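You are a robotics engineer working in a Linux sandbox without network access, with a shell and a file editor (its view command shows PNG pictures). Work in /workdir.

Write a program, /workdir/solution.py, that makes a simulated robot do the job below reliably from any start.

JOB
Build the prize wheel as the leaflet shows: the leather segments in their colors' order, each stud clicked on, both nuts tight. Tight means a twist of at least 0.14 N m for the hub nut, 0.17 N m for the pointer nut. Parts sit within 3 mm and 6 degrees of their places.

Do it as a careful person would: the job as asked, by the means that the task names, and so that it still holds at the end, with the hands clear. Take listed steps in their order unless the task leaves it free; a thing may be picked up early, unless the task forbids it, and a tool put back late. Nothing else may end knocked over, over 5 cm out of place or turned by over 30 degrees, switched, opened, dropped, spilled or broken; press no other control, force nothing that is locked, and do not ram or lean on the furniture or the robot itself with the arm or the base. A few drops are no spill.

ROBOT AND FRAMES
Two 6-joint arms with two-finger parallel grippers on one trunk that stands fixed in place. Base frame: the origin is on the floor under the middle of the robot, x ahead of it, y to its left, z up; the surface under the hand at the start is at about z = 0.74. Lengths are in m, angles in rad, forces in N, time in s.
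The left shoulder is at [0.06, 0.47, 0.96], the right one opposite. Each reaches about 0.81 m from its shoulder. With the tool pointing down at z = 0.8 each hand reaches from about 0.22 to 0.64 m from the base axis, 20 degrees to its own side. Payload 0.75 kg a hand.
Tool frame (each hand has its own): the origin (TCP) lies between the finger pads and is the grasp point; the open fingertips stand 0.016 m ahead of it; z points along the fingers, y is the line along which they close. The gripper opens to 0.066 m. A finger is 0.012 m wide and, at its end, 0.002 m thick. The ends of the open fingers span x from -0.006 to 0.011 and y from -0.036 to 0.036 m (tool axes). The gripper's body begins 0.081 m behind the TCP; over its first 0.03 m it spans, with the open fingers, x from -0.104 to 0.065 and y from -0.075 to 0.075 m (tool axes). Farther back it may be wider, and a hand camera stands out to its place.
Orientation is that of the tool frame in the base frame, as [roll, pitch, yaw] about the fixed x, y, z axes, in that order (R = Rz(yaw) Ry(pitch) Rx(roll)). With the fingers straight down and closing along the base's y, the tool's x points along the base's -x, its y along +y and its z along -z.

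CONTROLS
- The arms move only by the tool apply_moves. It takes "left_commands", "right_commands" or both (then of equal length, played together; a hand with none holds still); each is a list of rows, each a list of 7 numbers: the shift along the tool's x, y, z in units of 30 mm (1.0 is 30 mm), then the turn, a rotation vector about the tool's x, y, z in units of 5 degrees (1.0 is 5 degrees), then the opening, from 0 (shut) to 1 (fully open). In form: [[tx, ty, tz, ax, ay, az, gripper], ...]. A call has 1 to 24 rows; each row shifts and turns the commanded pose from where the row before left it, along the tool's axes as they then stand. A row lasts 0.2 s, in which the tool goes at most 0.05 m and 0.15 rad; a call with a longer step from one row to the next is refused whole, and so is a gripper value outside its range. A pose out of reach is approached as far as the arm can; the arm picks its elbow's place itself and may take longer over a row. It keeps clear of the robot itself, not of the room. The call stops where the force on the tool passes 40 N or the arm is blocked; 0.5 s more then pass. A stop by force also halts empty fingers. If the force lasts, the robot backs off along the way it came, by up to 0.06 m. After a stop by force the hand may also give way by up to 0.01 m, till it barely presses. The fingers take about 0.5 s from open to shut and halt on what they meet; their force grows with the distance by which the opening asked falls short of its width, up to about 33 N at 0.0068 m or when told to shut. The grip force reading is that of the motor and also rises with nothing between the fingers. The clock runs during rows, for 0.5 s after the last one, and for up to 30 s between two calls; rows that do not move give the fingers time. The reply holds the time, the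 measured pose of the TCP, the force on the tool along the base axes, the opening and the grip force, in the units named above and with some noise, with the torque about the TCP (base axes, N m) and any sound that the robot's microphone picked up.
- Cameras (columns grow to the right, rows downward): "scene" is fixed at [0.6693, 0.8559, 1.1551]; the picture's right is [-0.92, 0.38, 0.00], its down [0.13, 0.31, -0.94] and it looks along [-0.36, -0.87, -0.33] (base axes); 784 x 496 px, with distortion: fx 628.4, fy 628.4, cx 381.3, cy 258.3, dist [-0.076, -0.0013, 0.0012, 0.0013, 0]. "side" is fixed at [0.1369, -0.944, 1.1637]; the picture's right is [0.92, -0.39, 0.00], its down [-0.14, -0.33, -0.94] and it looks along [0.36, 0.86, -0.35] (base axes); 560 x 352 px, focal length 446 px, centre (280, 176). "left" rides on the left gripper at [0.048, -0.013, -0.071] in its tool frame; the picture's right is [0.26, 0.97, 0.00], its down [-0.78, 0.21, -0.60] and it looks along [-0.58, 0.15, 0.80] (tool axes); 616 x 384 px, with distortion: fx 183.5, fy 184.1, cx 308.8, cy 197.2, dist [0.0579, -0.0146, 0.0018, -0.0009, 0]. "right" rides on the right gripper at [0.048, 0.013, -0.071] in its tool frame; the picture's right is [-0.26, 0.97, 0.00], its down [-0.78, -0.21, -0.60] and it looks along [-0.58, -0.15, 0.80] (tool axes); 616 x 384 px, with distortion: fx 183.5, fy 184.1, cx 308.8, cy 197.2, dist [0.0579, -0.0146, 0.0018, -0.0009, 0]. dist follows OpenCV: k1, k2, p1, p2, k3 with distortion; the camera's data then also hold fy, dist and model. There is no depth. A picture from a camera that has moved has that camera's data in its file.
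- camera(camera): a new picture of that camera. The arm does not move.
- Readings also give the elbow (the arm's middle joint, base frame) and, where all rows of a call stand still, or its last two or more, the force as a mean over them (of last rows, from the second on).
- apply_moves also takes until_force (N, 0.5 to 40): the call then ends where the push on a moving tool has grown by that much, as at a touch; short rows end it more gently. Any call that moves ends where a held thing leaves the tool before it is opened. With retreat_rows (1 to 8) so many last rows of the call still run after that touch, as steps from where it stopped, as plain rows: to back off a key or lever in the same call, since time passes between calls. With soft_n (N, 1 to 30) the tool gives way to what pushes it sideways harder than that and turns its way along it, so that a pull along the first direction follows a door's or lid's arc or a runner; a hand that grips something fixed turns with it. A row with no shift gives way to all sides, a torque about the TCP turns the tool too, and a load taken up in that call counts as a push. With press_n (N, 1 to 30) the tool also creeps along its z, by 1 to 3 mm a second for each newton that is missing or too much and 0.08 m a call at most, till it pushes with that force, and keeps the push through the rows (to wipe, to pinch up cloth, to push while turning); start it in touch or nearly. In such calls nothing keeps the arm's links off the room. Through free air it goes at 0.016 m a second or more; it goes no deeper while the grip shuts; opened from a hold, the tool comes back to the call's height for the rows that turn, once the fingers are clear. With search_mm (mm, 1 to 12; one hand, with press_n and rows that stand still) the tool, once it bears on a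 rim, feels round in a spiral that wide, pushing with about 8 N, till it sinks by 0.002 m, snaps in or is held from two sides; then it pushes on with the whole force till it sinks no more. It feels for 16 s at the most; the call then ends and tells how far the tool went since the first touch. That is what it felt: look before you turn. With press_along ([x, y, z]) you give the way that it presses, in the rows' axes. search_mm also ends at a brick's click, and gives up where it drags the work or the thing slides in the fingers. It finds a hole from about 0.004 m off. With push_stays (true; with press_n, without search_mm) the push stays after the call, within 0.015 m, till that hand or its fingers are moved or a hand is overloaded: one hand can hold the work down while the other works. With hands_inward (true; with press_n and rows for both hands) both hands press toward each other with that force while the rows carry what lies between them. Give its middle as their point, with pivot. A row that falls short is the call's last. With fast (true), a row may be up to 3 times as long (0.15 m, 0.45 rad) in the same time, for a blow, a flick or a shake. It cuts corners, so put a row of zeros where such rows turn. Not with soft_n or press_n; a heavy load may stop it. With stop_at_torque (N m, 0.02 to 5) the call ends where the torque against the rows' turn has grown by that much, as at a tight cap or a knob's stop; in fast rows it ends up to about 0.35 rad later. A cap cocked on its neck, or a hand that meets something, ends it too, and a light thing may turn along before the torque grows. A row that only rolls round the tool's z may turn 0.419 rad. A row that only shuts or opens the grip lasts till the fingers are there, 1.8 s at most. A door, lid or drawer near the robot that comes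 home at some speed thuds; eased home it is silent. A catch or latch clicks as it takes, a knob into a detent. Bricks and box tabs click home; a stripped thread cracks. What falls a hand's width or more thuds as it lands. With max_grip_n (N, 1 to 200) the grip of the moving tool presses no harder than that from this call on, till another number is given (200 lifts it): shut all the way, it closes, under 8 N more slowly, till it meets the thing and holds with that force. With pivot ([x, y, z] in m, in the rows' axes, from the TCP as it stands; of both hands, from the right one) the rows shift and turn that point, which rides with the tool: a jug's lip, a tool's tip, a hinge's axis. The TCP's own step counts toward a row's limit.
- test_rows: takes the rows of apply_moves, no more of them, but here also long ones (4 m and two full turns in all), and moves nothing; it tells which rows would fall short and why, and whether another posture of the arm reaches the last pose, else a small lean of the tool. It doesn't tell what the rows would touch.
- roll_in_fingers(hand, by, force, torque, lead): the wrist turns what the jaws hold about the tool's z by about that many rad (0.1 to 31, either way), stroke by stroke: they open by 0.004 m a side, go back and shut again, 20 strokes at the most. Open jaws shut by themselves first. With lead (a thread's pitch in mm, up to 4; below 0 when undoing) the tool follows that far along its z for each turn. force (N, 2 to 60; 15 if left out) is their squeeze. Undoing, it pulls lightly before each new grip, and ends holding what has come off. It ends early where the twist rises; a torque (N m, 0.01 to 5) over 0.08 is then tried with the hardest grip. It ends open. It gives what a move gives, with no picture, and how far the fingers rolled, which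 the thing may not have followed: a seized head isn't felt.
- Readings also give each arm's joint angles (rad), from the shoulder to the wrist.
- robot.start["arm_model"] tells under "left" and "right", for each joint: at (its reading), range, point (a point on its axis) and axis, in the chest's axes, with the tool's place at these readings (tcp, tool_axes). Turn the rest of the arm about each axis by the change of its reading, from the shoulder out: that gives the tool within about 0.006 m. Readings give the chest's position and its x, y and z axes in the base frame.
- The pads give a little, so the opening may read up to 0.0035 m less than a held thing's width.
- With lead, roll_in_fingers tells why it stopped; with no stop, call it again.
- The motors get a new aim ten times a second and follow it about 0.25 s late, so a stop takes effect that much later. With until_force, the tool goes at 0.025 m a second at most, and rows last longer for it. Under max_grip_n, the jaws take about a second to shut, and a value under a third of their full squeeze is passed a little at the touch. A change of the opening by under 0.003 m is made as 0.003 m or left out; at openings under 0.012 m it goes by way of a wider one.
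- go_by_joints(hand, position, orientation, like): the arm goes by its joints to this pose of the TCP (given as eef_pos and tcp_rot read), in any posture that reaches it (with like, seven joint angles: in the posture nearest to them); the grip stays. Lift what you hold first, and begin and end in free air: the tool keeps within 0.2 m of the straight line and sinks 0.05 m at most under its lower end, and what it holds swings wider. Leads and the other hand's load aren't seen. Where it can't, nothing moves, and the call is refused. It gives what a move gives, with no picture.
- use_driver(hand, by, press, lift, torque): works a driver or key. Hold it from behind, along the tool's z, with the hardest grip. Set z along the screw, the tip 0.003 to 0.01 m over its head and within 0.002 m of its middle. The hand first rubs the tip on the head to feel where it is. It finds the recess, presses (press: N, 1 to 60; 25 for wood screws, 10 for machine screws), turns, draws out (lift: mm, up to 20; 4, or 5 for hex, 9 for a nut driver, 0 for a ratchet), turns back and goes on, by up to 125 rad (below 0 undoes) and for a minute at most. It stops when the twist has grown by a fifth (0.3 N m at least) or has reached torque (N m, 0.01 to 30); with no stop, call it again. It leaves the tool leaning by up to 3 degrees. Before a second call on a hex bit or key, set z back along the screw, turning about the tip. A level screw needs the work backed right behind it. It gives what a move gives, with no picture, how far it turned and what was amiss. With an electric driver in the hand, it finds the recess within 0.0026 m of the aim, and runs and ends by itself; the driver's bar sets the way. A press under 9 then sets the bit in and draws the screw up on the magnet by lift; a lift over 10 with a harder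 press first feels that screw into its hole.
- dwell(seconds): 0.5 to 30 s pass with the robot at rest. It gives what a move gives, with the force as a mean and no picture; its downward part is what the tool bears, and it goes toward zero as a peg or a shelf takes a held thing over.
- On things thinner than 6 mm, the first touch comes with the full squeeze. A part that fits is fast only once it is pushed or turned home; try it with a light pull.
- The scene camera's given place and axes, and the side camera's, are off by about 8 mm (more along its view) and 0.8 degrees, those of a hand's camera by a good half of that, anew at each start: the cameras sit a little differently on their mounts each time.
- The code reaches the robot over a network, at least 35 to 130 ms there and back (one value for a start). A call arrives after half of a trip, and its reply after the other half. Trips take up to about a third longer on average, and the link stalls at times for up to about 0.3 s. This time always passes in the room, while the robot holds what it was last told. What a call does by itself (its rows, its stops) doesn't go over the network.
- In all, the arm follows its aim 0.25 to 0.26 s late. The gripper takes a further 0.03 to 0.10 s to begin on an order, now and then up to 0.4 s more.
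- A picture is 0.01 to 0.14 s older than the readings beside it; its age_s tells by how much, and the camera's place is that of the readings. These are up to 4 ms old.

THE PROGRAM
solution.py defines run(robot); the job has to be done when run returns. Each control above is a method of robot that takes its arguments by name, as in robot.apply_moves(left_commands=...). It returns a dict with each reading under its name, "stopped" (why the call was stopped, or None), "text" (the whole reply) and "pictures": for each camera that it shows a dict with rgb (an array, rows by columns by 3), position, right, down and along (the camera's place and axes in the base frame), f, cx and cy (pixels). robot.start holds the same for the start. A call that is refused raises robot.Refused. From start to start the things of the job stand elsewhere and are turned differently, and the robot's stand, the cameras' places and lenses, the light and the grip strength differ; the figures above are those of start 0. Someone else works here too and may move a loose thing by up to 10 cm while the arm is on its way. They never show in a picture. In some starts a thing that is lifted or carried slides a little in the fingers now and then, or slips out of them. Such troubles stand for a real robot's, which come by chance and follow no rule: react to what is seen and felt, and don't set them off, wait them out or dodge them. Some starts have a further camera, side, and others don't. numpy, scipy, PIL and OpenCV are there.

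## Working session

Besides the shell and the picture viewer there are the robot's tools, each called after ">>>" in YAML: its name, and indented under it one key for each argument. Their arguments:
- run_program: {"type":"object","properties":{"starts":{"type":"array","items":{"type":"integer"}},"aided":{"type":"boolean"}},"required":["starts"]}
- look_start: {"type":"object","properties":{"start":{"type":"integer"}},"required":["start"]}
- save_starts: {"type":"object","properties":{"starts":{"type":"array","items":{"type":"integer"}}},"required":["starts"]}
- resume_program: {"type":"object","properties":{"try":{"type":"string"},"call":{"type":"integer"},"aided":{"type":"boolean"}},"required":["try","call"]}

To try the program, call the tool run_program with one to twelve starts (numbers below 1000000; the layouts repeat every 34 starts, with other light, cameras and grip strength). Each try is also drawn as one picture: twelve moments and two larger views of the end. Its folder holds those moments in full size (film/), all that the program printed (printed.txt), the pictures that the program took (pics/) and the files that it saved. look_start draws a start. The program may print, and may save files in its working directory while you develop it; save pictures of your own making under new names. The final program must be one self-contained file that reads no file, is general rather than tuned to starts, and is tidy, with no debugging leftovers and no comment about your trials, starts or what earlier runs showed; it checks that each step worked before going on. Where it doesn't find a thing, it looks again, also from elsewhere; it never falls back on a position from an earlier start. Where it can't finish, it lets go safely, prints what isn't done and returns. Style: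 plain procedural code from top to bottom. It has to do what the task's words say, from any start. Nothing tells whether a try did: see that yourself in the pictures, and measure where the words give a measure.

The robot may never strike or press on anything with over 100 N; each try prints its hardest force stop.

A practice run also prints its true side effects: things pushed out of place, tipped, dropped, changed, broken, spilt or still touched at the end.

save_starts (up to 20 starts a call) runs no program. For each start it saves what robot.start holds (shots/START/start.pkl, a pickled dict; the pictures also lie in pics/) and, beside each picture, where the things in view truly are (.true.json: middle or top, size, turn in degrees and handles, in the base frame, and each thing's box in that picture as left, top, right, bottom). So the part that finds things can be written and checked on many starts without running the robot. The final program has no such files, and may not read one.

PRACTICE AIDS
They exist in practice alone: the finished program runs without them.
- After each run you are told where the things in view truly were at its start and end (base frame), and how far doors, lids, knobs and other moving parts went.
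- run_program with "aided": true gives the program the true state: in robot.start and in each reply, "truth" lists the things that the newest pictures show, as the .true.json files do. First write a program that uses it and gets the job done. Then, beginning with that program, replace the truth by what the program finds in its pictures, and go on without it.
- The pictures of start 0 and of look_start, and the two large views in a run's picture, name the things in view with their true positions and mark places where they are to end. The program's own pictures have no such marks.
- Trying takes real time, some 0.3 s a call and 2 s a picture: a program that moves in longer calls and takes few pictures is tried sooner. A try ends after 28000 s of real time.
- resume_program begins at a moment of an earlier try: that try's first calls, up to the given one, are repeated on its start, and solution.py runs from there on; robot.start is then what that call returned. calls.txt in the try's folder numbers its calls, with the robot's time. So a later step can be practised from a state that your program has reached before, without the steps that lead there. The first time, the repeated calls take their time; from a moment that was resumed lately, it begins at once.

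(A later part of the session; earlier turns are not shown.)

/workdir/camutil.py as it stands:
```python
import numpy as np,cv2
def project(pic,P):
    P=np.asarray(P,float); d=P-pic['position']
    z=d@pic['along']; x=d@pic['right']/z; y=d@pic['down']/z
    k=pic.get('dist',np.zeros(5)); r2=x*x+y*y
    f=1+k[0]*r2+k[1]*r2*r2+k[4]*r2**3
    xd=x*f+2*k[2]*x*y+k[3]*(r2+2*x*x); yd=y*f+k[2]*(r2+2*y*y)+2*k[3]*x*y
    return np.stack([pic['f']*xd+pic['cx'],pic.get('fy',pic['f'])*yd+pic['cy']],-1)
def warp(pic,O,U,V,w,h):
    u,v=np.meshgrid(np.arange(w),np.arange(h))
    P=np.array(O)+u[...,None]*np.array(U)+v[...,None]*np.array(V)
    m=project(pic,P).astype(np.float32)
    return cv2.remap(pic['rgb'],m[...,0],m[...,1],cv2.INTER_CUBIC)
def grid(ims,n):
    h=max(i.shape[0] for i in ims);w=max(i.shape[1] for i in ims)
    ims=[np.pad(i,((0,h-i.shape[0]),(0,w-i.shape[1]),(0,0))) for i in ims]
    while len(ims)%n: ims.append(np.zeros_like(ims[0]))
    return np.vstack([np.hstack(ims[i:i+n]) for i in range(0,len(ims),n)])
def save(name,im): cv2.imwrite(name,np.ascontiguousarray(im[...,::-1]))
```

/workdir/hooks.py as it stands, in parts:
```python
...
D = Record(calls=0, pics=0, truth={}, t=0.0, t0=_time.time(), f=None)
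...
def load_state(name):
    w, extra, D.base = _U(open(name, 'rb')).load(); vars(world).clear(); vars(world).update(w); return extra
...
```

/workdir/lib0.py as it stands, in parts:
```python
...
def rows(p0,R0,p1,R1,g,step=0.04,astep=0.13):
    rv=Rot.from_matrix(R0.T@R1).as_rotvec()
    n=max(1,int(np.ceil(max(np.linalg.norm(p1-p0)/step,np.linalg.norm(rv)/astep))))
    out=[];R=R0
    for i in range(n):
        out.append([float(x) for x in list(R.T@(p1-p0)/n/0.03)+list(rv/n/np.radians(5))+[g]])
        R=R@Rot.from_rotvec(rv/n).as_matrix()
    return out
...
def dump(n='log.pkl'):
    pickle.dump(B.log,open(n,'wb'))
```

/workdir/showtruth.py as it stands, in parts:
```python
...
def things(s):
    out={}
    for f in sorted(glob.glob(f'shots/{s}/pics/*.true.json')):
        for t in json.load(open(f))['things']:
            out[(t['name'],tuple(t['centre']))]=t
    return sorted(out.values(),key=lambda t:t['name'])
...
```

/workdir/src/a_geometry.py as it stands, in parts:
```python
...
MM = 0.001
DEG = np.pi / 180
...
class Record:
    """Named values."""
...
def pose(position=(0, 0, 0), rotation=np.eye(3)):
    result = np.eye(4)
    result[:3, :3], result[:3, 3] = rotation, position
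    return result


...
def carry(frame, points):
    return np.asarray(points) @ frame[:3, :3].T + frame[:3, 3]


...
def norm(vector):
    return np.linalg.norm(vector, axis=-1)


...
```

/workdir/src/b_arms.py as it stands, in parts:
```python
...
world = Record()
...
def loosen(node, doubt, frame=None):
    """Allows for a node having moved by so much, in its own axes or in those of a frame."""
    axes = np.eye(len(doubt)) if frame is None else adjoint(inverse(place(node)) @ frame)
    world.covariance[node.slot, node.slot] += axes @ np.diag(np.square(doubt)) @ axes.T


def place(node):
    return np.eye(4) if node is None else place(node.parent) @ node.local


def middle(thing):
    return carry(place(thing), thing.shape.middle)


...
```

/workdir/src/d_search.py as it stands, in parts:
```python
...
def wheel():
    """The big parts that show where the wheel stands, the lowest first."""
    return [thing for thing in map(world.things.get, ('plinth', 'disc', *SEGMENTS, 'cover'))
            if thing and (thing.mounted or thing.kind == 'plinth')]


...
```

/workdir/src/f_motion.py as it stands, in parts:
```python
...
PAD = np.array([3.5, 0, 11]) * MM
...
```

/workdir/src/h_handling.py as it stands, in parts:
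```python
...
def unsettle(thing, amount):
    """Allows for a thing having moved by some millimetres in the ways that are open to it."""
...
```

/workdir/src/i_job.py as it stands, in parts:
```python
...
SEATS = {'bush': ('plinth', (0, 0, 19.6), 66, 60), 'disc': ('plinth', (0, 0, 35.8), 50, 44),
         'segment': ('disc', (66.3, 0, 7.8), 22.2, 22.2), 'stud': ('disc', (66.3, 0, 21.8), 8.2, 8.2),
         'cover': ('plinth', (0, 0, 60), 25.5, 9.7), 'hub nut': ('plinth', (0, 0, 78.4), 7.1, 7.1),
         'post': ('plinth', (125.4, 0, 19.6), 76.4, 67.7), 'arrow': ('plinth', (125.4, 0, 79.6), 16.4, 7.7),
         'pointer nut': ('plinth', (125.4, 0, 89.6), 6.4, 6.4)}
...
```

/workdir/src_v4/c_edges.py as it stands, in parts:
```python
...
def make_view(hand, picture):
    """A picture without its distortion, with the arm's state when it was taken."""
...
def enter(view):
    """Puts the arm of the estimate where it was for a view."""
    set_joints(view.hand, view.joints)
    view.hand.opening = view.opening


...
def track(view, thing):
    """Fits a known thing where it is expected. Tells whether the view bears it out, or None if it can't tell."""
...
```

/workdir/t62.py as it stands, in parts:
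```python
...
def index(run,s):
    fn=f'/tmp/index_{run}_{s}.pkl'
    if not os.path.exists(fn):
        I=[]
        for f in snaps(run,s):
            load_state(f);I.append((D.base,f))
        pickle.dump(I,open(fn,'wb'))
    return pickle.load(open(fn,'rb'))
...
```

```bash
cd /workdir && cat src/i_job.py src/j_run.py
```

```text
# ---------------------------------------------------------------- the steps of the leaflet

# For each kind of part: what it sits on, its seat there, and how high over the seat it meets the pin's tip and
# can last be held up by missing the pin (mm).
SEATS = {'bush': ('plinth', (0, 0, 19.6), 66, 60), 'disc': ('plinth', (0, 0, 35.8), 50, 44),
         'segment': ('disc', (66.3, 0, 7.8), 22.2, 22.2), 'stud': ('disc', (66.3, 0, 21.8), 8.2, 8.2),
         'cover': ('plinth', (0, 0, 60), 25.5, 9.7), 'hub nut': ('plinth', (0, 0, 78.4), 7.1, 7.1),
         'post': ('plinth', (125.4, 0, 19.6), 76.4, 67.7), 'arrow': ('plinth', (125.4, 0, 79.6), 16.4, 7.7),
         'pointer nut': ('plinth', (125.4, 0, 89.6), 6.4, 6.4)}
NUT_TWISTS = {'hub nut': 0.14, 'pointer nut': 0.17}
PITCH, WRIST_END = 1 * MM, 2.6


def open_seats(name):
    """The poses on its base that a part may take."""
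    kind = PARTS[name][0]
    seat = pose(np.array(SEATS[kind][1]) * MM)
    ring = [turned(np.eye(4), -k * 60 * DEG) @ seat for k in range(6)]
    if kind == 'segment' and name != SEGMENTS[0]:
        first = world.things[SEGMENTS[0]].local
        return [ring[(round(-heading(first[:3, 3]) / (60 * DEG)) + SEGMENTS.index(name)) % 6]]
    if kind in ('segment', 'stud'):
        return [seat for seat in ring if all(norm((seat - other.local)[:2, 3]) > 0.02 for other in mounted(kind))]
    return [turned(seat, np.pi if kind == 'arrow' else 0)]


def seat_options(name):
    """Where a part's seats are, or can be brought by turning the wheel."""
    base = world.things[SEATS[PARTS[name][0]][0]]
    options = [option(place(base) @ seat) for seat in open_seats(name)]
    for turn in np.arange(-180, 180, 15) * DEG if base.kind == 'disc' else ():
        options += [option(turned(place(base), turn) @ seat, 0.8 + 0.4 * abs(turn), turn) for seat in open_seats(name)
                    if 0 < abs(turn) < (61 if len(open_seats(name)) > 3 else 181) * DEG]
    return options


def fetch(name):
    """Gets a part into a hand with a grip that suits a seat: it is righted, slid or handed on as needed."""
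    kind, handed_on, turns = PARTS[name][0], False, 0
    for _ in range(10):
        thing = locate(name)
        if lean(place(thing)) > 30 * DEG:
            plan = plan_righting(thing)
            if plan is None:
                thing.sure = False
                raise Trouble(f'the {name} cannot be set upright')
            log('RIGHT', name, plan.hand.name, plan.cost, lean(plan.target) / DEG)
            take(thing, plan)
            put_down(plan.hand, plan.target)
            thing.sure = False
            continue
        options = seat_options(name)
        plan = plan_move(thing, options, 0 if kind in NUT_TWISTS else 60 if kind == 'disc' else 45)
        if plan and turns and plan.turn:
            plan = plan_move(thing, [choice for choice in options if not choice.turn]) or plan
        log('PLAN', name, plan and (plan.hand.name, plan.tilt, round(plan.turn / DEG), round(plan.cost, 2)))
        if plan is None or plan.cost > 4 and not handed_on and kind != 'disc':
            receiver = nearest_hand(place(world.things['plinth'])[:3, 3] if SEATS[kind][0] == 'disc'
                                    else options[0].frame[:3, 3])
            if span(receiver, middle(thing)) > EASY_SPAN + 0.01:
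                relay = plan_move(thing, free_places(thing, receiver, nearest_hand(middle(thing))))
                if relay and (plan is None or span(receiver, options[0].frame[:3, 3]) < 0.6):
                    log('RELAY', name, relay.hand.name, relay.tilt, relay.cost, relay.target[:3, 3])
                    take(thing, relay)
                    put_down(relay.hand, relay.target)
                    handed_on = True
                    continue
        if plan is None:
            slide(thing)
        elif plan.turn:
            turn_wheel(wheel_turn() + plan.turn, 7 * DEG)
            turns += 1
        else:
            take(thing, plan)
            return plan
    raise Trouble(f'the {name} cannot be picked up')


def stir(hand, tool, radius, push, twist=0.0):
    """Rubs the held part round a level spiral while bearing down."""
    point, path = carry(tool, PAD), []
    for step, size in enumerate(np.r_[np.linspace(0.4, 1, 12), 0]):
        shift = size * radius * spin(step * 60 * DEG * Z)[:, 0]
        path.append(joints_at(hand, pose(point + shift, spin(size * twist * np.sin(step) * Z)) @ pose(-point) @ tool))
    follow(hand, path, force=-push * Z)


def wind(hand, axis, end, step=0.12, **options):
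    """Turns the tool about an upright axis until its wrist stands at an angle, counted clockwise."""
    start, angle = place(hand), end - hand.side * hand.joints[5]
    turns = np.linspace(0, angle, int(abs(angle) / step) + 2)[1:]
    return follow(hand, [joints_at(hand, pose(axis, spin(-turn * Z)) @ pose(-axis) @ start) for turn in turns],
                  **options)


def catch_thread(hand, axis):
    """Gives the held nut its first turn. Tells whether it then withstands a light pull."""
    wind(hand, axis, WRIST_END, force=-3 * Z)
    low = place(hand)
    follow(hand, [hand.joints] * 2, force=3 * Z)
    log('pull', (place(hand) - low)[2, 3] * 1e3, force(hand))
    if (place(hand) - low)[2, 3] < 1.5 * MM:
        return True
    glide(hand, raised(low, 0.012))
    wind(hand, axis, -WRIST_END)
    return False


def next_aim(misses):
    """The likeliest place of a pin, given the places at which its part was held up."""
    spots = np.dstack(np.meshgrid(*[np.arange(-14, 15) * 0.25 * MM] * 2)).reshape(-1, 2)
    odds = np.exp(-0.5 * np.square(norm(spots) / (1.3 * MM)))
    for miss in misses:
        odds *= 1 - 0.75 * np.exp(-0.5 * np.square(norm(spots - miss) / (0.7 * MM)))
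    return spots[odds.argmax()]


def thread_on(hand, target):
    """Lowers the held part over its pin. Gives its seat on the base."""
    thing, clicks = hand.held, world.clicks
    base, (tip, entry) = world.things[SEATS[thing.kind][0]], np.array(SEATS[thing.kind][2:]) * MM
    seat = min(open_seats(thing.name), key=lambda seat: norm((place(base) @ seat - target)[:3, 3]))
    twist = 4 * DEG if thing.kind in ('post', 'arrow') else 0.0
    if thing.kind in NUT_TWISTS:
        target = turned(target, WRIST_END + hand.side * joints_at(hand, target @ inverse(thing.local))[5])

    def home():
        frame = same_turn(place(base) @ seat, target)
        if thing.shape.symmetry in (1, 4):
            turn = heading((inverse(place(base) @ seat) @ frame)[:3, 0])
            frame = turned(frame, -wrap(turn, 2 * np.pi / thing.shape.symmetry))
        return frame

    def goal(height, aside=(0, 0)):
        return pose([*aside, height]) @ home() @ inverse(thing.local)

    def offset():
        return (place(thing) - home())[:3, 3]

    def inspect(doubt):
        unsettle(thing, doubt)
        unsettle(base, doubt)
        look(hand, thing, *wheel())
        check_hold(hand)

    def aim(aside):
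        for attempt in range(3):
            if not reachable(hand, goal(0), 0.15) or lean(place(thing) @ inverse(home())) > 25 * DEG:
                raise Trouble(f'the {thing.name} has slid in the fingers')
            poise(hand, goal(tip + 4.5 * MM, aside), goal(entry - 4.5 * MM, aside), 0.6 * MM)
            if attempt < 2:
                inspect(0.7 / (1 + 2 * attempt))
            if norm(offset()[:2] - aside) < 0.7 * MM and lean(place(thing) @ inverse(home())) < 2 * DEG:
                return

    def enters():
        creep(hand, (entry - 4.5 * MM - offset()[2]) * Z)
        log('touch', off())
        misses.append(offset()[:2])
        if thing.kind in NUT_TWISTS:
            return catch_thread(hand, place(thing)[:3, 3])
        for radius in (1.5 * MM, 3 * MM) if base.kind == 'plinth' else ():
            if offset()[2] > entry - 2.5 * MM:
                stir(hand, goal(entry - 2 * MM, misses[-1]), radius, 3, twist)
                log('stir', off(), force(hand))
        if offset()[2] < entry - 2.5 * MM:
            creep(hand, min(0, entry - 9 * MM - offset()[2]) * Z)
            log('bear', off())
        return offset()[2] < entry - min(6.5 * MM, 0.55 * entry)

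    def goes_home():
        for push in (2, 4, 7):
            glide(hand, goal(0), 0.008, force=-push * Z)
            log('lower', off(), force(hand))
            if offset()[2] > 2 * MM:
                stir(hand, goal(max(0, offset()[2] - 0.005)), 1.5 * MM, push, twist / 2)
                log('stir', off(), force(hand))
            if offset()[2] < 2 * MM:
                break
        inspect(1.5)
        log('check', off())
        return world.clicks > clicks or norm(offset()) < 4 * MM and lean(place(thing) @ inverse(home())) < 9 * DEG

    off = lambda: np.r_[(place(thing) - home())[:3, 3] * 1e3, spin_vector((place(thing) @ inverse(home()))[:3, :3]) / DEG].round(1)
    travel(hand, over(hand, goal(tip), 0.03))
    inspect(1.5)
    misses = []
    while len(misses) < 12:
        aim(next_aim(misses))
        log('ready', off())
        if enters() and (thing.kind in NUT_TWISTS or goes_home()):
            return seat
        glide(hand, raised(place(hand), tip + 6 * MM - offset()[2]), 0.006, learn=0)
    raise Trouble(f'the {thing.name} does not find its pin')


def twist_reading(hand):
    """The torque against a clockwise turn, with the wrist's friction in it."""
    return hand.reply[hand.name + '_wrist_torque'][2]


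def on_nut(nut, yaw):
    return pads_at(carry(place(nut), np.array(GRIPS[nut.kind][0]) * MM), tool_axes(yaw), 0)


def regrip(hand, nut, wrist, squeeze):
    """Lets go of a nut on its thread, winds the wrist to an angle and grips anew. Gives the wrist's friction."""
    relax(hand)
    set_grip(hand, approach_opening(nut))
    wind(hand, place(nut)[:3, 3], wrist)
    friction = -twist_reading(hand)
    unsettle(world.things['plinth'], 0.7)
    look(hand, *wheel(), nut)
    goal = on_nut(nut, heading(-place(hand)[:3, 0]))
    poise(hand, goal, raised(goal, -5 * MM), 0.8 * MM)
    set_grip(hand, 0, squeeze)
    log('regrip', (nut.local[:3, 3] * 1e3).round(1), mmdeg(gap(goal, place(hand))), hand.opening, hand.reply[hand.name + '_grasp_force'], friction)
    if not grips(hand, nut):
        raise Trouble(f'the fingers missed the {nut.name}')
    return friction


def tighten(hand, nut, friction):
    """Turns a seated nut on in small steps, but not so far that it rolls out of the pads. Gives the twist it took."""
    twists, wanted, start = [0.0], NUT_TWISTS[nut.name], hand.side * hand.joints[5]
    for step in range(1, 21):
        wind(hand, place(nut)[:3, 3], start + 0.03 * step, learn=0)
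        twists.append(twist_reading(hand) - friction)
        smooth = np.convolve(twists, [0.5, 0.5], 'valid')
        loaded = np.maximum.accumulate(smooth) > 0.7 * wanted
        if smooth[-1] > 1.7 * wanted or loaded.sum() > 8 or step > 7 and smooth[-4:].max() < 0.5 * wanted:
            break
    log('tighten', np.round(twists, 2), hand.side * hand.joints[5] - start, hand.opening)
    return smooth.max()


def screw_down(hand, nut):
    """Runs a nut down its thread stroke by stroke with a light grip, and tightens it with the hardest."""
    seat, wanted, frictions, twists = open_seats(nut.name)[0], NUT_TWISTS[nut.name], [], []
    for _ in range(16):
        if twists:
            wrist = hand.side * hand.joints[5]
        else:
            frictions.append(regrip(hand, nut, -WRIST_END, 13))
            stopped = wind(hand, place(nut)[:3, 3], WRIST_END, learn=0, stop_at_torque=0.06)
            turns, wrist = (hand.side * hand.joints[5] + WRIST_END) / (2 * np.pi), -0.8
            nut.local = raised(nut.local, -min(turns * PITCH, (nut.local - seat)[2, 3]))
            loosen(nut, [0, 0, 0.4 * MM, 0, 0, 0])
            log('stroke', stopped, '%.2f' % turns, nut.local[2, 3], twist_reading(hand), force(hand), hand.opening)
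            if not stopped and (nut.local - seat)[2, 3] > 0.2 * MM:
                continue
        regrip(hand, nut, min(wrist, 1.5), 200)
        twist = tighten(hand, nut, np.median(frictions))
        if twists or twist > 0.7 * wanted:
            twists.append(twist)
        if twist > 1.7 * wanted or len(twists) > 2 and max(twists) > 1.2 * wanted:
            nut.fast = True
            return
        if len(twists) > 4:
            twists = []
    raise Trouble(f'the {nut.name} does not get tight')


def click_on(stud):
    """Presses a stud home with the fingertips, ever harder till it is heard to click."""
    for _ in range(3):
        plan = plan_press(stud)
        if plan is None or not plan.turn:
            break
        turn_wheel(wheel_turn() + plan.turn, 10 * DEG)
    if plan is None or plan.turn:
        raise Trouble(f'the {stud.name} is out of reach')
    log('PRESS', stud.name, plan.hand.name, plan.turn / DEG, plan.cost)
    hand, before, clicks = plan.hand, place(stud), world.clicks
    hand.grip = PRESS_OPENING / FULL_OPENING
    travel(hand, over(hand, plan.frame, 0.03))
    unsettle(world.things['disc'], 1)
    look(hand, *wheel(), stud)
    tool = pose((place(stud) - before)[:3, 3]) @ plan.frame
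    poise(hand, raised(tool, 5 * MM), tool, 0.7 * MM)
    for push in (3, 12, 17, 22, 27):
        follow(hand, [joints_at(hand, tool)] * 2, force=-push * Z)
        log('push', push, mmdeg(gap(tool, place(hand))), force(hand))
        amiss = abs((tool - place(hand))[2, 3]) > 4.5 * MM
        if amiss or world.clicks > clicks:
            break
    follow(hand, [hand.joints], force=-2 * Z)
    glide(hand, over(hand, place(hand), 0.03))
    stud.fast = world.clicks > clicks
    if not stud.fast and amiss:
        check_seated(stud)
    if not stud.fast:
        raise Trouble(f'the {stud.name} was not heard to click')


def shows_on_seat(hand, thing):
    """Tells whether a picture shows a part where it was put."""
    seat = thing.local
    forget(thing, [1 * MM, 1 * MM, 2 * MM, 0.02, 0.02, 0.05])
    unsettle(world.things['disc'], 3 * world.things['disc'].mounted)
    look(hand, *wheel(), thing)
    log('LEFT', thing.name, mmdeg(gap(same_turn(seat, thing.local), thing.local)), truth_near(thing))
    thing.local = same_turn(seat, thing.local)
    forget(thing, [0.3 * MM, 0.3 * MM, 0.3 * MM, 0.003, 0.003, 0.02])
    return thing.seen


def check_seated(thing):
    """Looks from several sides whether a part is on its seat, and takes it for loose if it is not."""
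    hand = nearest_hand(middle(thing))
    hand.grip = 1.0
    for twist in (-70, 0, 70):
        travel(hand, vantage(hand, middle(thing), 0.04 + thing.shape.radius, twist * DEG))
        if shows_on_seat(hand, thing):
            return
    lose(thing)
    raise Trouble(f'the {thing.name} is not on its seat')


def put_on(name):
    """Fetches a part and brings it onto its seat, or a nut onto its thread."""
    plan = fetch(name)
    mark(name + '_held')
    hand, thing, clicks = plan.hand, plan.hand.held, world.clicks
    seat = thread_on(hand, plan.target)
    hang(thing, world.things[SEATS[thing.kind][0]])
    thing.local = raised(same_turn(seat, thing.local), (thing.local - seat)[2, 3] * (name in NUT_TWISTS))
    forget(thing, [0.3 * MM, 0.3 * MM, 1 * MM, 0.003, 0.003, 0.02])
    hand.held, thing.mounted, thing.fast = None, True, world.clicks > clicks
    return hand, thing


def mount(name):
    if name not in world.things or not world.things[name].mounted:
        hand, thing = put_on(name)
        open_and_back_off(hand, thing)
        if not shows_on_seat(hand, thing):
            check_seated(thing)


def fasten_stud(name):
    mount(name)
    if not world.things[name].fast:
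        click_on(world.things[name])


def fasten_nut(name):
    nut = world.things.get(name)
    if nut and nut.mounted:
        check_seated(nut)
        hand = nearest_hand(middle(nut))
        hand.grip = approach_opening(nut) / FULL_OPENING
        travel(hand, on_nut(nut, outward(hand, middle(nut))))
    else:
        hand, nut = put_on(name)
    mark(name + '_on')
    screw_down(hand, nut)
    open_and_back_off(hand, nut)


def red_to_pointer():
    turn_wheel(-heading(world.things['red'].local[:3, 3]), 1.8 * DEG)


def near_both_arms(spindle, _):
    return sum((span(hand, spindle) - limit).clip(0) / 0.02 for hand, limit in zip(world.hands.values(), (0.66, 0.62)))


def under_right_arm(spindle, pin):
    right = world.hands['right']
    handover = np.array([0.35, 0, MAT])
    return ((span(right, spindle) - EASY_SPAN + 0.01).clip(0) + (span(right, pin) - EASY_SPAN + 0.005).clip(0)
            + (0.15 - norm(spindle - handover)).clip(0) / 2 + (0.08 - norm(pin - handover)).clip(0) / 2) / 0.01


# ---------------------------------------------------------------- the whole job

def free_hands():
    """Lays down what a hand still holds after a mishap, and opens the fingers."""
    for hand in world.hands.values():
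        thing = hand.held
        if thing and grips(hand, thing):
            relax(hand)
            glide(hand, aloft(hand, place(hand)), 0.01)
            tools = [option(turned(end.frame, k * 30 * DEG) @ inverse(thing.local), end.cost)
                     for end in free_places(thing, hand, hand) for k in range(12)]
            end = cheapest(hand, tools, release_opening(thing), thing, np.inf)
            if end:
                put_down(hand, end.frame @ thing.local)
        if hand.held:
            hand.held = None
            lose(thing)
        if hand.grip == 0:
            relax(hand)
            set_grip(hand, hand.opening + 0.01)


def persist(step, *arguments):
    """Carries out a step, and takes it up anew after a mishap."""
    mishap = None
    for _ in range(7):
        try:
            if mishap:
                free_hands()
            if not all(thing.sure for thing in wheel()):
                locate_wheel()
            return step(*arguments)
        except Trouble as trouble:
            log('TROUBLE', trouble)
            mishap = trouble
    raise mishap


def take_stock():
    """Surveys the table. A part that shows nowhere yet is looked for again when its turn comes."""
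    try:
        study(survey())
    except Trouble:
        study(survey(-80))
    log('missing', [n for n in PARTS if n not in world.things], [h.mat_tone for h in world.hands.values()])
    persist(locate, 'plinth')
    persist(locate, 'disc')
    for name in PARTS:
        if name not in world.things:
            with contextlib.suppress(Trouble):
                locate(name)


def inspect_wheel():
    """Looks at the finished wheel from several sides. Gives the names of the parts that no picture bears out."""
    parts, hand = [world.things[name] for name in PARTS if name != 'bush'], nearest_hand(middle(world.things['disc']))
    unseen, hand.grip = {part.name for part in parts}, 1.0
    for point, twist in itertools.product((0.06, -0.04), (0, -100, 100)):
        if unseen:
            travel(hand, vantage(hand, carry(place(world.things['plinth']), [point, 0, 0.07]), 0.07, twist * DEG))
            unsettle(world.things['disc'], 2)
            check_colours(look(hand, *wheel(), *parts))
            unseen -= {part.name for part in parts if part.seen}
    return sorted(unseen)


def build():
    take_stock()
    mark('survey')
    plinth, disc = world.things['plinth'], world.things['disc']
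    if span(world.hands['left'], place(plinth)[:3, 3]) > 0.7:
        persist(drag_plinth, plinth, near_both_arms)
    for name in ('bush', 'disc', *SEGMENTS, *STUDS):
        persist(mount, name)
        mark(name)
    persist(drag_plinth, disc, under_right_arm)
    mark('dragged')
    for name in STUDS:
        persist(fasten_stud, name)
    mark('clicked')
    persist(mount, 'cover')
    persist(red_to_pointer)
    mark('aligned')
    persist(fasten_nut, 'hub nut')
    mark('hub nut')
    persist(mount, 'post')
    persist(mount, 'arrow')
    mark('arrow')
    persist(fasten_nut, 'pointer nut')
    mark('pointer nut')
    unseen = persist(inspect_wheel)
    persist(red_to_pointer)
    print('The wheel is built.' if not unseen else 'The wheel is built, but these were not seen: ' + ', '.join(unseen))


def undone():
    """What is left to do, as far as the program knows."""
    for name, (kind, _) in PARTS.items():
        thing = world.things.get(name)
        if kind != 'plinth' and not (thing and thing.mounted):
            yield f'{name} not mounted'
        elif (kind == 'stud' or kind in NUT_TWISTS) and not thing.fast:
            yield f'{name} not fast'


def clear_hands():
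    free_hands()
    for hand in world.hands.values():
        park(hand)


def run(robot):
    begin_estimate(robot.start)
    begin_motion(robot)
    try:
        build()
    except (Trouble, robot.Refused) as trouble:
        print(f'Stopped: {trouble}. Not done: {", ".join([*undone(), "red turned to the pointer"])}.')
    for _ in range(3):
        try:
            return clear_hands()
        except (Trouble, robot.Refused) as trouble:
            print(f'While clearing the hands: {trouble}.')
```

```bash
cd /workdir && cat hooks.py build.sh edit.py full.py; echo ------; cat dev.py; echo -----; cat t62.py; echo ------; cat t63.py; ls runs | tail -30
```

```text
# ================= development hooks
import os, sys, pickle, types, time as _time, traceback
np.set_printoptions(precision=3, suppress=True, linewidth=200)
cv2.setNumThreads(1)
_m = types.ModuleType('rec'); _m.Record = Record; Record.__module__ = 'rec'; sys.modules['rec'] = _m
D = Record(calls=0, pics=0, truth={}, t=0.0, t0=_time.time(), f=None)
def log(*a):
    D.f.write('[%d %.0f] ' % (D.calls, D.t) + ' '.join(str(x) for x in a) + '\n'); D.f.flush()
class _P(pickle.Pickler):
    def persistent_id(self, o):
        if isinstance(o, Proxy): return 'robot'
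        if isinstance(o, Record) and hasattr(o, 'hulls'):
            return next((k for k, s in SHAPES.items() if s is o), None)
        if isinstance(o, dict) and 'text' in o and 'stopped' in o: return 'none'
class _U(pickle.Unpickler):
    def persistent_load(self, k): return D.robot if k == 'robot' else SHAPES.get(k)
def save_state(name, extra=None):
    with open(name, 'wb') as f: _P(f).dump((vars(world), extra, D.calls))
def load_state(name):
    w, extra, D.base = _U(open(name, 'rb')).load(); vars(world).clear(); vars(world).update(w); return extra
class Proxy:
    def __init__(self, r): self.r = r; self.start = r.start; self.Refused = r.Refused
    def __getattr__(self, n):
        def f(**k):
            r = getattr(self.r, n)(**k); D.calls += 1; D.t = r.get('time', D.t)
            if r.get('truth'): D.truth = r['truth']
            if n == 'camera': D.picture = r['pictures'][k['camera']]
            elif n != 'test_rows':
                odd = [l for l in r['text'].split('\n') if not l.startswith(('time', 'left_', 'right_', 'chest', 'left joints', 'right joints'))]
                if odd or r['stopped']: log('   REPLY', n, {a: b for a, b in k.items() if 'commands' not in a and a != 'press_along'}, odd)
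            return r
        return f
_snap = snap
def snap(hand):
    v = _snap(hand); D.pics += 1
    save_state('snap%03d.pkl' % D.pics, (hand.name, D.picture, D.truth)); return v
_drive = drive; D.drives = []
def drive(hand, path, **o):
    before = hand.command.copy(), hand.joints.copy(); ok = _drive(hand, path, **o)
    D.drives.append((D.calls, hand.name, np.r_[force(hand), hand.reply[hand.name + '_wrist_torque']], hand.held and hand.held.kind, before, np.array(path), hand.joints.copy(), hand.slack.copy())); return ok
def force(hand): return np.array(hand.reply[hand.name + '_ft_force'])
def mmdeg(g): return (g * np.r_[[1e3] * 3, [1 / DEG] * 3]).round(1)
def mark(name):
    save_state('st_%s.pkl' % name); log('STATE', name, 'call', D.calls)
def truth_line(names=None):
    out = []
    for t in D.truth:
        w = t['name'].split(); n = w[0] if 'segment' in w else w[-1]
        if names is None or n in names: out.append('%s %s y%d t%d z%s' % (n, t['centre'], t['yaw'], t['tilt'], t['foot_top_z'][0]))
    return '; '.join(out)
def truth_near(thing):
    c = [(norm(middle(thing) - t['centre']), t) for t in D.truth if thing.name.split()[0] in t['name'].split() or thing.name == 'plinth']
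    if not c: return 'T:none'
    d, t = min(c, key=lambda x: x[0])
    return 'T:far' if d > 0.03 else 'T:%s y%d t%d z%s' % (((t['centre'] - middle(thing)) * 1e3).round(0), t['yaw'], t['tilt'], t['foot_top_z'])
_run = globals().get('run')
def run(robot):
    D.robot = Proxy(robot); D.f = open('log.txt', 'w')
    try:
        experiment(D.robot)
    except Exception:
        log(traceback.format_exc()); print(traceback.format_exc()[-120:])
    pickle.dump(D.drives, open('drives.pkl', 'wb')); save_state('st_end.pkl')
    log('END', D.pics, 'pics', '%.0f s real' % (_time.time() - D.t0)); print('calls', D.calls, 'pics', D.pics, 'real %.0f' % (_time.time() - D.t0))
#!/bin/sh
cd /workdir; cat src/*.py hooks.py ${1:-exp.py} > solution.py; python3 -c "import ast;ast.parse(open('solution.py').read())"
def sub(f,a,b,n=1):
    f='/workdir/src/'+f;s=open(f).read(); assert s.count(a)>=1,(f,a); assert n==0 or s.count(a)==1,('ambiguous',f,a); open(f,'w').write(s.replace(a,b))
def cut(f,start,end,new):
    f='/workdir/src/'+f;s=open(f).read(); i=s.index(start); j=s.index(end,i+1) if end else len(s); open(f,'w').write(s[:i]+new+s[j:])
def experiment(robot):
    _run(robot)
------
import os,glob,pickle,sys
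os.environ['OMP_NUM_THREADS']='1';os.environ['OPENBLAS_NUM_THREADS']='1'
exec(compile(''.join(open(f).read() for f in sorted(glob.glob('/workdir/src/*.py'))+['/workdir/hooks.py']),'core','exec'))
cv2.setNumThreads(1)
from camutil import grid,save
np.set_printoptions(precision=3,suppress=True,linewidth=200)
START0=pickle.load(open('/workdir/shots/0/start.pkl','rb'))
def overlay(view,bodies,k=2,others=None,col=(0,255,0),im=None,gamma=1):
    if im is None: im=cv2.resize((255*(view.rgb.clip(0,255)/255)**gamma).astype(np.uint8),None,fx=k,fy=k,interpolation=cv2.INTER_CUBIC)
    for i,(shape,frame) in enumerate(bodies):
        p,_,_=visible_edges(view,shape,frame,bodies[:i]+bodies[i+1:] if others is None else others)
        for u in project(view,carry(frame,p)):
            a=np.round((u+0.5)*k-0.5).astype(int)
            if 0<=a[1]<im.shape[0] and 0<=a[0]<im.shape[1]: im[a[1],a[0]]=col
    return im
def logview(l):
    h=world.hands[l['cam']];h.opening=l['r'][l['cam']+'_grip_width'];return make_view(h,l['pic'])
def truth_err(T,quiet=False):
    out=[]
    for t in T:
        w=t['name'].split();n=w[0] if 'segment' in w else w[-1]
        c=[x for k,x in world.things.items() if k.split()[0]==n]
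        if not c: out.append(n+':MISSING');continue
        th=min(c,key=lambda x:norm(carry(place(x),x.shape.middle)-t['centre']));F=place(th);e=(carry(F,th.shape.middle)-t['centre'])*1e3
        out.append('%s(%.0f %.0f %.0f%s)'%(n,*e,' t%.0f/%d'%(lean(F)/DEG,t['tilt']) if t['tilt'] or lean(F)>2*DEG else ''))
    return ' '.join(out)
def scene(view,k=1,**kw):
    enter(view);b=blockers(view);return overlay(view,b,k,**kw)
RUNS25=[137,139,140,141,146,148,153,157,159,162,166,167]
def load25(s):
    D.robot=None
    views,low,close,studs,shift=load_state(f'/workdir/runs/025_start{s}/data.pkl')
    for v in views+low+[v for c in close for v in c[2]]: v.rgb=v.rgb.astype(np.float32)
    return views,low,close,studs,shift
def crop_at(v,point,k=3,half=24,bodies=(),gamma=0.8):
    enter(v);C=inverse(place(v.hand.camera));u=project(v,carry(C,point)).round().astype(int)
    im=overlay(v,[(s,C@F) for s,F in bodies],k,others=blockers(v,[t for t in world.things.values() if t.kind=='stud']),gamma=gamma)
    im=np.pad(im,((half*k,half*k),(half*k,half*k),(0,0)))
    if not (0<=u[0]<616 and 0<=u[1]<384): return np.zeros((2*half*k,2*half*k,3),np.uint8)
    return im[u[1]*k:(u[1]+2*half)*k,u[0]*k:(u[0]+2*half)*k].copy()
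-----
from t44 import *
import re
def snaps(run,s):
    out=[]
    for f in sorted(glob.glob(f'/workdir/runs/{run}_start{s}/snap*.pkl')):
        out.append(f)
    return out
def index(run,s):
    fn=f'/tmp/index_{run}_{s}.pkl'
    if not os.path.exists(fn):
        I=[]
        for f in snaps(run,s):
            load_state(f);I.append((D.base,f))
        pickle.dump(I,open(fn,'wb'))
    return pickle.load(open(fn,'rb'))
def between(run,s,a,b): return [f for c,f in index(run,s) if a<=c<=b]
if __name__=='__main__':
    for s,a,b in ((218,582,675),(218,695,800),(218,870,970),(219,702,804),(219,825,900),(223,406,546),(223,1264,1435),(226,679,781),(227,977,1126)):
        o=''
        for f in between('031',s,a,b)[::3]:
            hn,pic,T=load_state(f);h=world.hands[hn];th=h.held
            if not th: continue
            studs=[t for t in T if 'stud' in t['name'] and t['centre'][2]>0.822];disc=[t for t in T if 'disc' in t['name']]
            if not studs or not disc: o+=' -';continue
            e=((np.array(studs[0]['centre'])-disc[0]['centre'])-(middle(th)-middle(world.things['disc'])))*1e3
            o+=' (%.0f %.0f %.0f t%d/%.0f)'%(*e,studs[0]['tilt'],lean(place(th))/DEG)
        print(s,a,o)
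------
from t62 import *
from multiprocessing import Pool
def one(a):
    run,s=a;R=[];cur=None
    for c,f in index(run,s):
        hn,pic,T=load_state(f);h=world.hands[hn];th=h.held
        if not th: cur=None;continue
        if cur is None or cur[0]!=th.name: cur=(th.name,carry(th.local,th.shape.middle),c,[]);R.append((s,th.kind,hn,cur))
        key={'segment':th.name}.get(th.kind,th.kind)
        c_=[t for t in T if key in t['name'].split() and norm(np.array(t['centre'])-middle(th))<0.02]
        ref=world.things['disc'] if world.things['disc'].mounted else None
        disc=[t for t in T if 'disc' in t['name']]
        if not c_ or not disc or not ref or norm((middle(th)-middle(ref))[:2])>0.14: continue
        e=((np.array(c_[0]['centre'])-disc[0]['centre'])-(middle(th)-middle(ref)))*1e3
        H=place(h);ray=middle(th)-place(h.camera)[:3,3];ray/=norm(ray);side=H[:3,1]-ray*(ray@H[:3,1]);side/=norm(side);up=np.cross(ray,side)
        drift=H[:3,:3]@(carry(th.local,th.shape.middle)-cur[1])*1e3
        tilt=np.arcsin(-H[2,0]*-1)/DEG
        cur[3].append([tilt,e@ray,e@side,e@up,drift@ray,drift@up,*e])
    return [(s,k,hn,c[0],c[2],np.array(c[3])) for s,k,hn,c in R if len(c[3])>=2]
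if __name__=='__main__':
    R=sum(Pool(2).map(one,[('031',s) for s in range(216,228)]),[])
    pickle.dump(R,open('/tmp/t63.pkl','wb'))
    for kind in ('stud','segment','cover','post','arrow'):
        rows=np.array([a[1:].mean(0) for s,k,hn,n,c,a in R if k==kind])
        print(kind)
        for lo,hi in ((-60,-17),(-17,-3),(-3,3),(3,12),(12,22),(22,60)):
            m=rows[(rows[:,0]>lo)&(rows[:,0]<=hi)]
            if len(m): print('  tilt %d..%d n=%d'%(lo,hi,len(m)),'e ray/side/up',m[:,1:4].mean(0).round(1),'sd',m[:,1:4].std(0).round(1),'drift ray/up',m[:,4:6].mean(0).round(1),m[:,4:6].std(0).round(1),'xyz',m[:,6:].mean(0).round(1),'sd(e+drift)',(m[:,1]+m[:,4]).std().round(1))
028_start208
028_start209
028_start210
028_start211
028_start212
028_start213
028_start214
028_start215
029_start247
029_start251
029_start253
029_start254
029_start256
029_start257
029_start264
029_start269
030_start251
030_start253
031_start216
031_start217
031_start218
031_start219
031_start220
031_start221
031_start222
031_start223
031_start224
031_start225
031_start226
031_start227
```

```bash
cd /workdir && cp -r src src_v5 && cat t44.py | head -30 && cat > t64.py <<'E'
from t62 import *
from multiprocessing import Pool
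_absorb=absorb
def absorb_new(view,thing,s):
    if MODE and (thing.parent in world.hands.values()):
        effect=s.rows[:,:3]@s.frame[:3,:3].T@carry(s.frame,thing.shape.middle)
        keep=np.eye(6)-np.outer(effect,effect)/(effect@effect)
        s=Record(**vars(s));s.rows,s.misses=keep@s.rows,keep@s.misses
    return _absorb(view,thing,s)
import dev
dev.absorb=absorb_new
def uns(thing,amount):
    if MODE:
        loosen(thing,amount*np.array([0.15*MM,0.15*MM,MM,0,0,0]),pose(middle(thing)))
        loosen(thing,amount*np.array([0,0,0,0.003,0.03,0.003]),place(thing.parent)@pose(PAD))
    else: unsettle(thing,amount)
def seqs(run,s):
    S=[];cur=None
    for c,f in index(run,s):
        hn,pic,T=load_state(f);h=world.hands[hn];th=h.held
        if not th: cur=None;continue
        if cur is None or cur[0]!=th.name: cur=(th.name,th.kind,c,[]);S.append(cur)
        cur[3].append((f,hn,pic,T,h.opening,norm((middle(th)-middle(world.things['disc']))[:2])<0.14 and world.things['disc'].mounted))
    return [q for q in S if sum(x[5] for x in q[3])>=2]
def one(a):
    global MODE
    run,s=a;R=[]
    for name,kind,c,L in seqs(run,s):
        res=[]
        for MODE in (0,1):
            load_state(L[0][0]);D.f=open('/dev/null','w');E=[];first=True
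            for i,(f,hn,pic,T,op,near) in enumerate(L[:9]):
                h=world.hands[hn];th=h.held;h.opening=op
                v=make_view(h,pic);enter(v)
                if i:
                    d=1.5 if i==1 else 0.5
                    uns(th,d);unsettle(world.things[SEATS[kind][0]],d)
                for t in [th]+(wheel() if i else []):
                    seen=track(v,t)
                    if seen is False:
                        (uns if t is th else unsettle)(t,5);track(v,t)
                key={'segment':th.name}.get(th.kind,th.kind)
                c_=[t for t in T if key in t['name'].split() and norm(np.array(t['centre'])-middle(th))<0.02]
                disc=[t for t in T if 'disc' in t['name']]
                if i>=2 and near and c_ and disc:
                    e=((np.array(c_[0]['centre'])-disc[0]['centre'])-(middle(th)-middle(world.things['disc'])))*1e3
                    H=place(h);fw=-H[:3,0]*[1,1,0];fw/=norm(fw)
                    E.append([np.arcsin(H[2,0])/DEG,e@fw,e@np.cross(Z,fw),e[2]])
            res.append(np.mean(E,0) if E else None)
        if res[0] is not None and res[1] is not None: R.append((s,kind,name,c,*res))
    return R
if __name__=='__main__':
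    R=sum(Pool(2).map(one,[('031',s) for s in range(216,228)]),[])
    pickle.dump(R,open('/tmp/t64.pkl','wb'))
    for kind in ('stud','segment','cover','post','arrow'):
        A=np.array([np.r_[a,b] for s,k,n,c,a,b in R if k==kind]);print(kind)
        for lo,hi in ((-60,-17),(-17,-3),(-3,3),(3,12),(12,22),(22,60)):
            m=A[(A[:,0]>lo)&(A[:,0]<=hi)]
            if len(m): print('  tilt %d..%d n=%d'%(lo,hi,len(m)),'old',m[:,1:4].mean(0).round(1),m[:,1:4].std(0).round(1),'new',m[:,5:8].mean(0).round(1),m[:,5:8].std(0).round(1))
E
time python3 t64.py
```

```text
from dev import *
D.robot=None
PAL=np.array([(90,110,160),(200,170,120),(50,60,70),(120,70,30),(200,200,200),(255,130,0),(255,0,0),(0,200,0),(0,0,0),(255,255,0),(0,0,255),(255,240,200)],np.uint8)
def views_of_run(run,s,nums,state='st_survey.pkl'):
    pics=[]
    for n in nums:
        hn,pic,T=load_state(f'/workdir/runs/{run}_start{s}/snap{n:03d}.pkl');pics.append((hn,pic,world.hands[hn].opening,T))
    if state: load_state(f'/workdir/runs/{run}_start{s}/{state}')
    out=[]
    for hn,pic,o,T in pics:
        world.hands[hn].opening=o;v=make_view(world.hands[hn],pic);v.truth=T;out.append(v)
    return out
if __name__=='__main__':
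    ims=[]
    for s in (209,212):
        V=views_of_run('028',s,range(1,15),'st_end.pkl')
        for v in (V[10],V[11]):
            ims+=[v.rgb.clip(0,255).astype(np.uint8),PAL[colour_map(v)]]
        print(s,[(t['name'],t['centre']) for t in V[11].truth if 'yellow' in t['name']])
    save('v/a.png',grid(ims,2))
Still running in the background as job /tmp/bash_jobs.1000/2236bf12a188 (pid 9633).
```

```bash
cd /workdir && grep -v "poise\|look " runs/031_start224/log.txt | head -60; ls runs/031_start224 | grep -v snap; cat t54.py | head -40; cat t60.py
```

```text
[34 57] mat 0.6189687848091125 [ 0.478 -0.21 ] 0.0 [ 0.476 -0.206] -0.07537116791445643 True 0.5900951363069898
[34 57] mat 0.6189687848091125 [ 0.478 -0.21 ] 0.0 [ 0.476 -0.207] 0.14487408394606024 True 0.8909970092374909
[34 57] mat 0.6189687848091125 [ 0.478 -0.21 ] 0.0 [ 0.476 -0.206] 0.1631534258865354 True 0.9490521508145391
[34 57] mat 0.6189687848091125 [ 0.478 -0.21 ] 0.0 [ 0.476 -0.206] 0.1631534258865354 False 0.34705095108778083
[34 57] mat 0.6189687848091125 [ 0.478 -0.21 ] 0.0 [ 0.476 -0.206] 0.1631534258865354 None 0.34705095108778083
[34 57] mat 0.6189687848091125 [ 0.478 -0.21 ] 0.0 [ 0.476 -0.206] 0.1631534258865354 None 0.34705095108778083
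[34 57] mat 0.6189687848091125 [ 0.478 -0.21 ] 0.0 [ 0.476 -0.206] 0.1631534258865354 False 0.5006604106957501
[34 57] mat 0.6189687848091125 [ 0.478 -0.21 ] 0.0 [ 0.476 -0.206] 0.1674812884793365 True 0.9044538566856575
[34 57] mat 0.6189687848091125 [ 0.478 -0.21 ] 0.0 [ 0.476 -0.206] 0.1734440166706874 True 0.903690927061762
[34 57] mat 0.6189687848091125 [ 0.478 -0.21 ] 0.0 [ 0.476 -0.206] 0.16643380922295029 True 0.9802555681242741
[34 57] mat 0.6189687848091125 [ 0.478 -0.21 ] 0.0 [ 0.476 -0.206] 0.17302294990565045 True 0.982089681112321
[34 57] mat 0.6189687848091125 [ 0.478 -0.21 ] 0.0 [ 0.476 -0.207] 0.15385037541211113 True 0.9530987102062982
[34 57] mat 0.6189687848091125 [ 0.478 -0.21 ] 0.0 [ 0.476 -0.208] 0.16881387416341345 True 0.9552746629965613
[34 57] mat 0.6189687848091125 [ 0.478 -0.21 ] 0.0 [ 0.476 -0.208] 0.1649404748074235 True 0.774394964829349
[34 57] leaflet 0.8792641776792133 [ 0.213 -0.04 ]
[34 57] spots pointer nut [0.73 0.48 0.43 0.36 0.32 0.29 0.29 0.25]
[34 57] spots stud [0.73 0.71 0.67 0.56 0.54 0.45 0.31 0.28]
[34 57] missing [] [array([ 4.746, -0.067, -0.072], dtype=float32), array([ 4.943, -0.042, -0.064], dtype=float32)]
[34 57] STATE survey call 34
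[34 57] DRAG right 0 [-0.05  0.01  0.  ]
[42 100] grasp plinth [-0.4  0.9 -1.8 -0.  -0.2  0.1]
[44 103] dragged [-0.05   0.009  0.   ] [14.1  4.8 -4. ]
[50 110] colours [0. 0. 0. 0. 0. 0.]
[50 110] plinth [ 0.396 -0.199  0.752] 0.011539119460803273 plinth [0.428, -0.201, 0.8] y-90 t0 z0.752; disc [0.548, 0.17, 0.769] y92 t0 z0.752
[50 110] PLAN bush ('right', 10, 0, np.float64(1.83))
[58 123] grasp bush [ 0.3  1.9 -0.2 -0.   0.1  0.2]
[61 126] held 0.0369 [ 0.2  1.  -0.4  1.5 -0.4  0.4]
[61 126] STATE bush_held call 61
[66 134] ready [-0.6  0.2 70.7  0.2  0.1  0.2]
[67 136] touch [-0.8  2.  58.5  0.5 -0.2  0.2]
[68 139] stir [-1.6  1.4 58.9 -0.2  0.3  0.2] [-5.5 -6.4  4. ]
[69 142] stir [-1.8  0.9 58.5 -0.4  0.   0. ] [-6.2 -7.4  5.2]
[73 148] ready [ 0.3 -0.1 70.8 -0.2  0.2  0.4]
[74 149] touch [-0.4  0.8 58.6  0.1 -0.2  0.4]
[75 152] stir [-0.1 -0.3 56.5 -0.2  0.3 -0.1] [-5.7 -4.7 -0.2]
[76 153] bear [ 0.   0.1 51.2 -0.2 -0.  -0.2]
[77 155] lower [ 0.1  0.4  1.   0.2 -0.1 -0.1] [3.5 1.  3.7]
[78 155] check [ 0.5  0.2  1.2  0.2 -0.1  0.1]
[82 159] LEFT bush [ 0.1  0.1 -0.3  1.1 -0.3 -0. ] T:[ 4. -2.  1.] y-146 t0 z[0.772, 0.788]
[82 159] STATE bush call 82
[82 159] PLAN disc None
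[82 159] RELAY disc left 15 19.92569619418396 [0.52  0.07  0.752]
[90 174] grasp disc [ 1.  -0.6 -0.4 -0.   0.  -0.1]
[93 176] held 0.0252 [-0.2 -1.9  0.8 -0.6  0.   0.4]
[97 182] put down [-0.7  0.4 -1.  -0.1 -0.  -0.2]
[101 185] PLAN disc None
[101 185] RELAY disc left 15 19.698633210246186 [0.52  0.07  0.752]
[108 196] grasp disc [-1.2 -0.3 -1.2  0.1 -0.4 -0. ]
[111 198] held 0.0255 [-0.   0.2 -0.7 -0.3 -0.   0.1]
[115 203] put down [ 0.2 -1.  -0.4  0.   0.   0.1]
[119 206] PLAN disc None
[119 206] RELAY disc left 15 19.684403720433725 [0.52  0.07  0.752]
[126 217] grasp disc [ 0.3 -1.2  0.   0.3  0.1 -0. ]
[129 219] held 0.0255 [ 0.1 -1.5  1.1 -0.4 -0.2  0. ]
[133 224] put down [-1.   0.8 -0.4 -0.3 -0.1 -0.3]
[137 227] PLAN disc None
[137 227] RELAY disc left 15 19.668636556791444 [0.52  0.07  0.752]
[146 242] grasp disc [-0.  -0.1 -1.1  0.1 -0.  -0.2]
[149 244] held 0.0255 [ 0.1 -1.3 -0.2 -0.6 -0.2 -0.1]
[153 249] put down [ 0.1 -0.5 -0.3  0.1  0.2 -0. ]
calls.txt
drives.pkl
film
film.png
log.txt
pics
printed.txt
solution.py
st_bush.pkl
st_bush_held.pkl
st_end.pkl
st_survey.pkl
from t44 import *
def topview(extra=(),k=1.2):
    im=np.full((int(700*k),int(1200*k),3),(215,180,130),np.uint8)
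    px=lambda p:(np.c_[600-p[:,1]*1e3,850-p[:,0]*1e3]*k).astype(np.int32)
    C={'mat':(130,150,180),'plinth':(60,70,80),'disc':(140,90,40),'blue':(0,0,255),'cream':(255,240,200),'red':(255,0,0),'green':(0,160,0),'black':(0,0,0),'yellow':(255,230,0),'arrow':(255,120,0),'post':(100,60,20),'hub nut':(30,30,30),'cover':(200,200,200),'bush':(255,255,255)}
    for n,t in sorted(world.things.items(),key=lambda x:(x[0]!='mat',place(x[1])[2,3])):
        cv2.fillConvexPoly(im,cv2.convexHull(px(carry(place(t),t.shape.points))),C.get(n,(200,170,0)))
    m=place(world.things['mat'])[:3,3];cv2.polylines(im,[px(m+np.array([[0.165,0.25,0],[0.165,-0.25,0]]))],False,(255,255,255),3)
    for h in world.hands.values():
        for r in (0.575,0.72): cv2.circle(im,tuple(px(h.shoulder[None,:3,3])[0].tolist()),int(r*1e3*k),(90,90,90),1)
    for P in extra: cv2.polylines(im,[cv2.convexHull(px(P))],True,(255,0,255),1)
    return im
if __name__=='__main__':
    ims=[]
    for f in ('028_start206','029_start256','028_start207'):
        load_state(f'runs/{f}/st_end.pkl' if '207' not in f else f'runs/{f}/st_black.pkl');ims.append(topview(k=0.8))
    hn,pic,T=load_state(sorted(glob.glob('runs/028_start206/snap*'))[-1]);ims.append(cv2.resize(pic['rgb'],None,fx=1.45,fy=1.45))
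    save('v/a.png',grid(ims,2))
from t44 import *
import time,dev
for run,s,names in (('028',206,['yellow']),('029',256,['arrow','yellow','black']),('029',264,['yellow','arrow']),('028',207,['yellow']),('028',215,['yellow'])):
    V=views_of_run(run,s,range(1,15),'snap014.pkl');dev.D.f=open('/dev/null','w')
    load_state(f'/tmp/study_{run}_{s}.pkl')
    for v in V: v.hand=world.hands[v.hand.name]
    find_leaflet(V)
    for n in names:
        th=world.things[n];t0=time.time()
        h=nearest_hand(middle(th))
        p=plan_move(th,free_places(th,h,h))
        q=plan_slide(th)
        print(s,n,middle(th),'span %.3f'%span(h,middle(th)),'yaw %.0f'%(heading(place(th)[:3,0])/DEG),'move',p and (p.hand.name,p.tilt,round(p.cost,2)),'slide',q and (q.hand.name,(q.tools[-1]-q.tools[0])[:2,3],round(180-lean(q.tools[0])/DEG)),'%.1fs'%(time.time()-t0))
```

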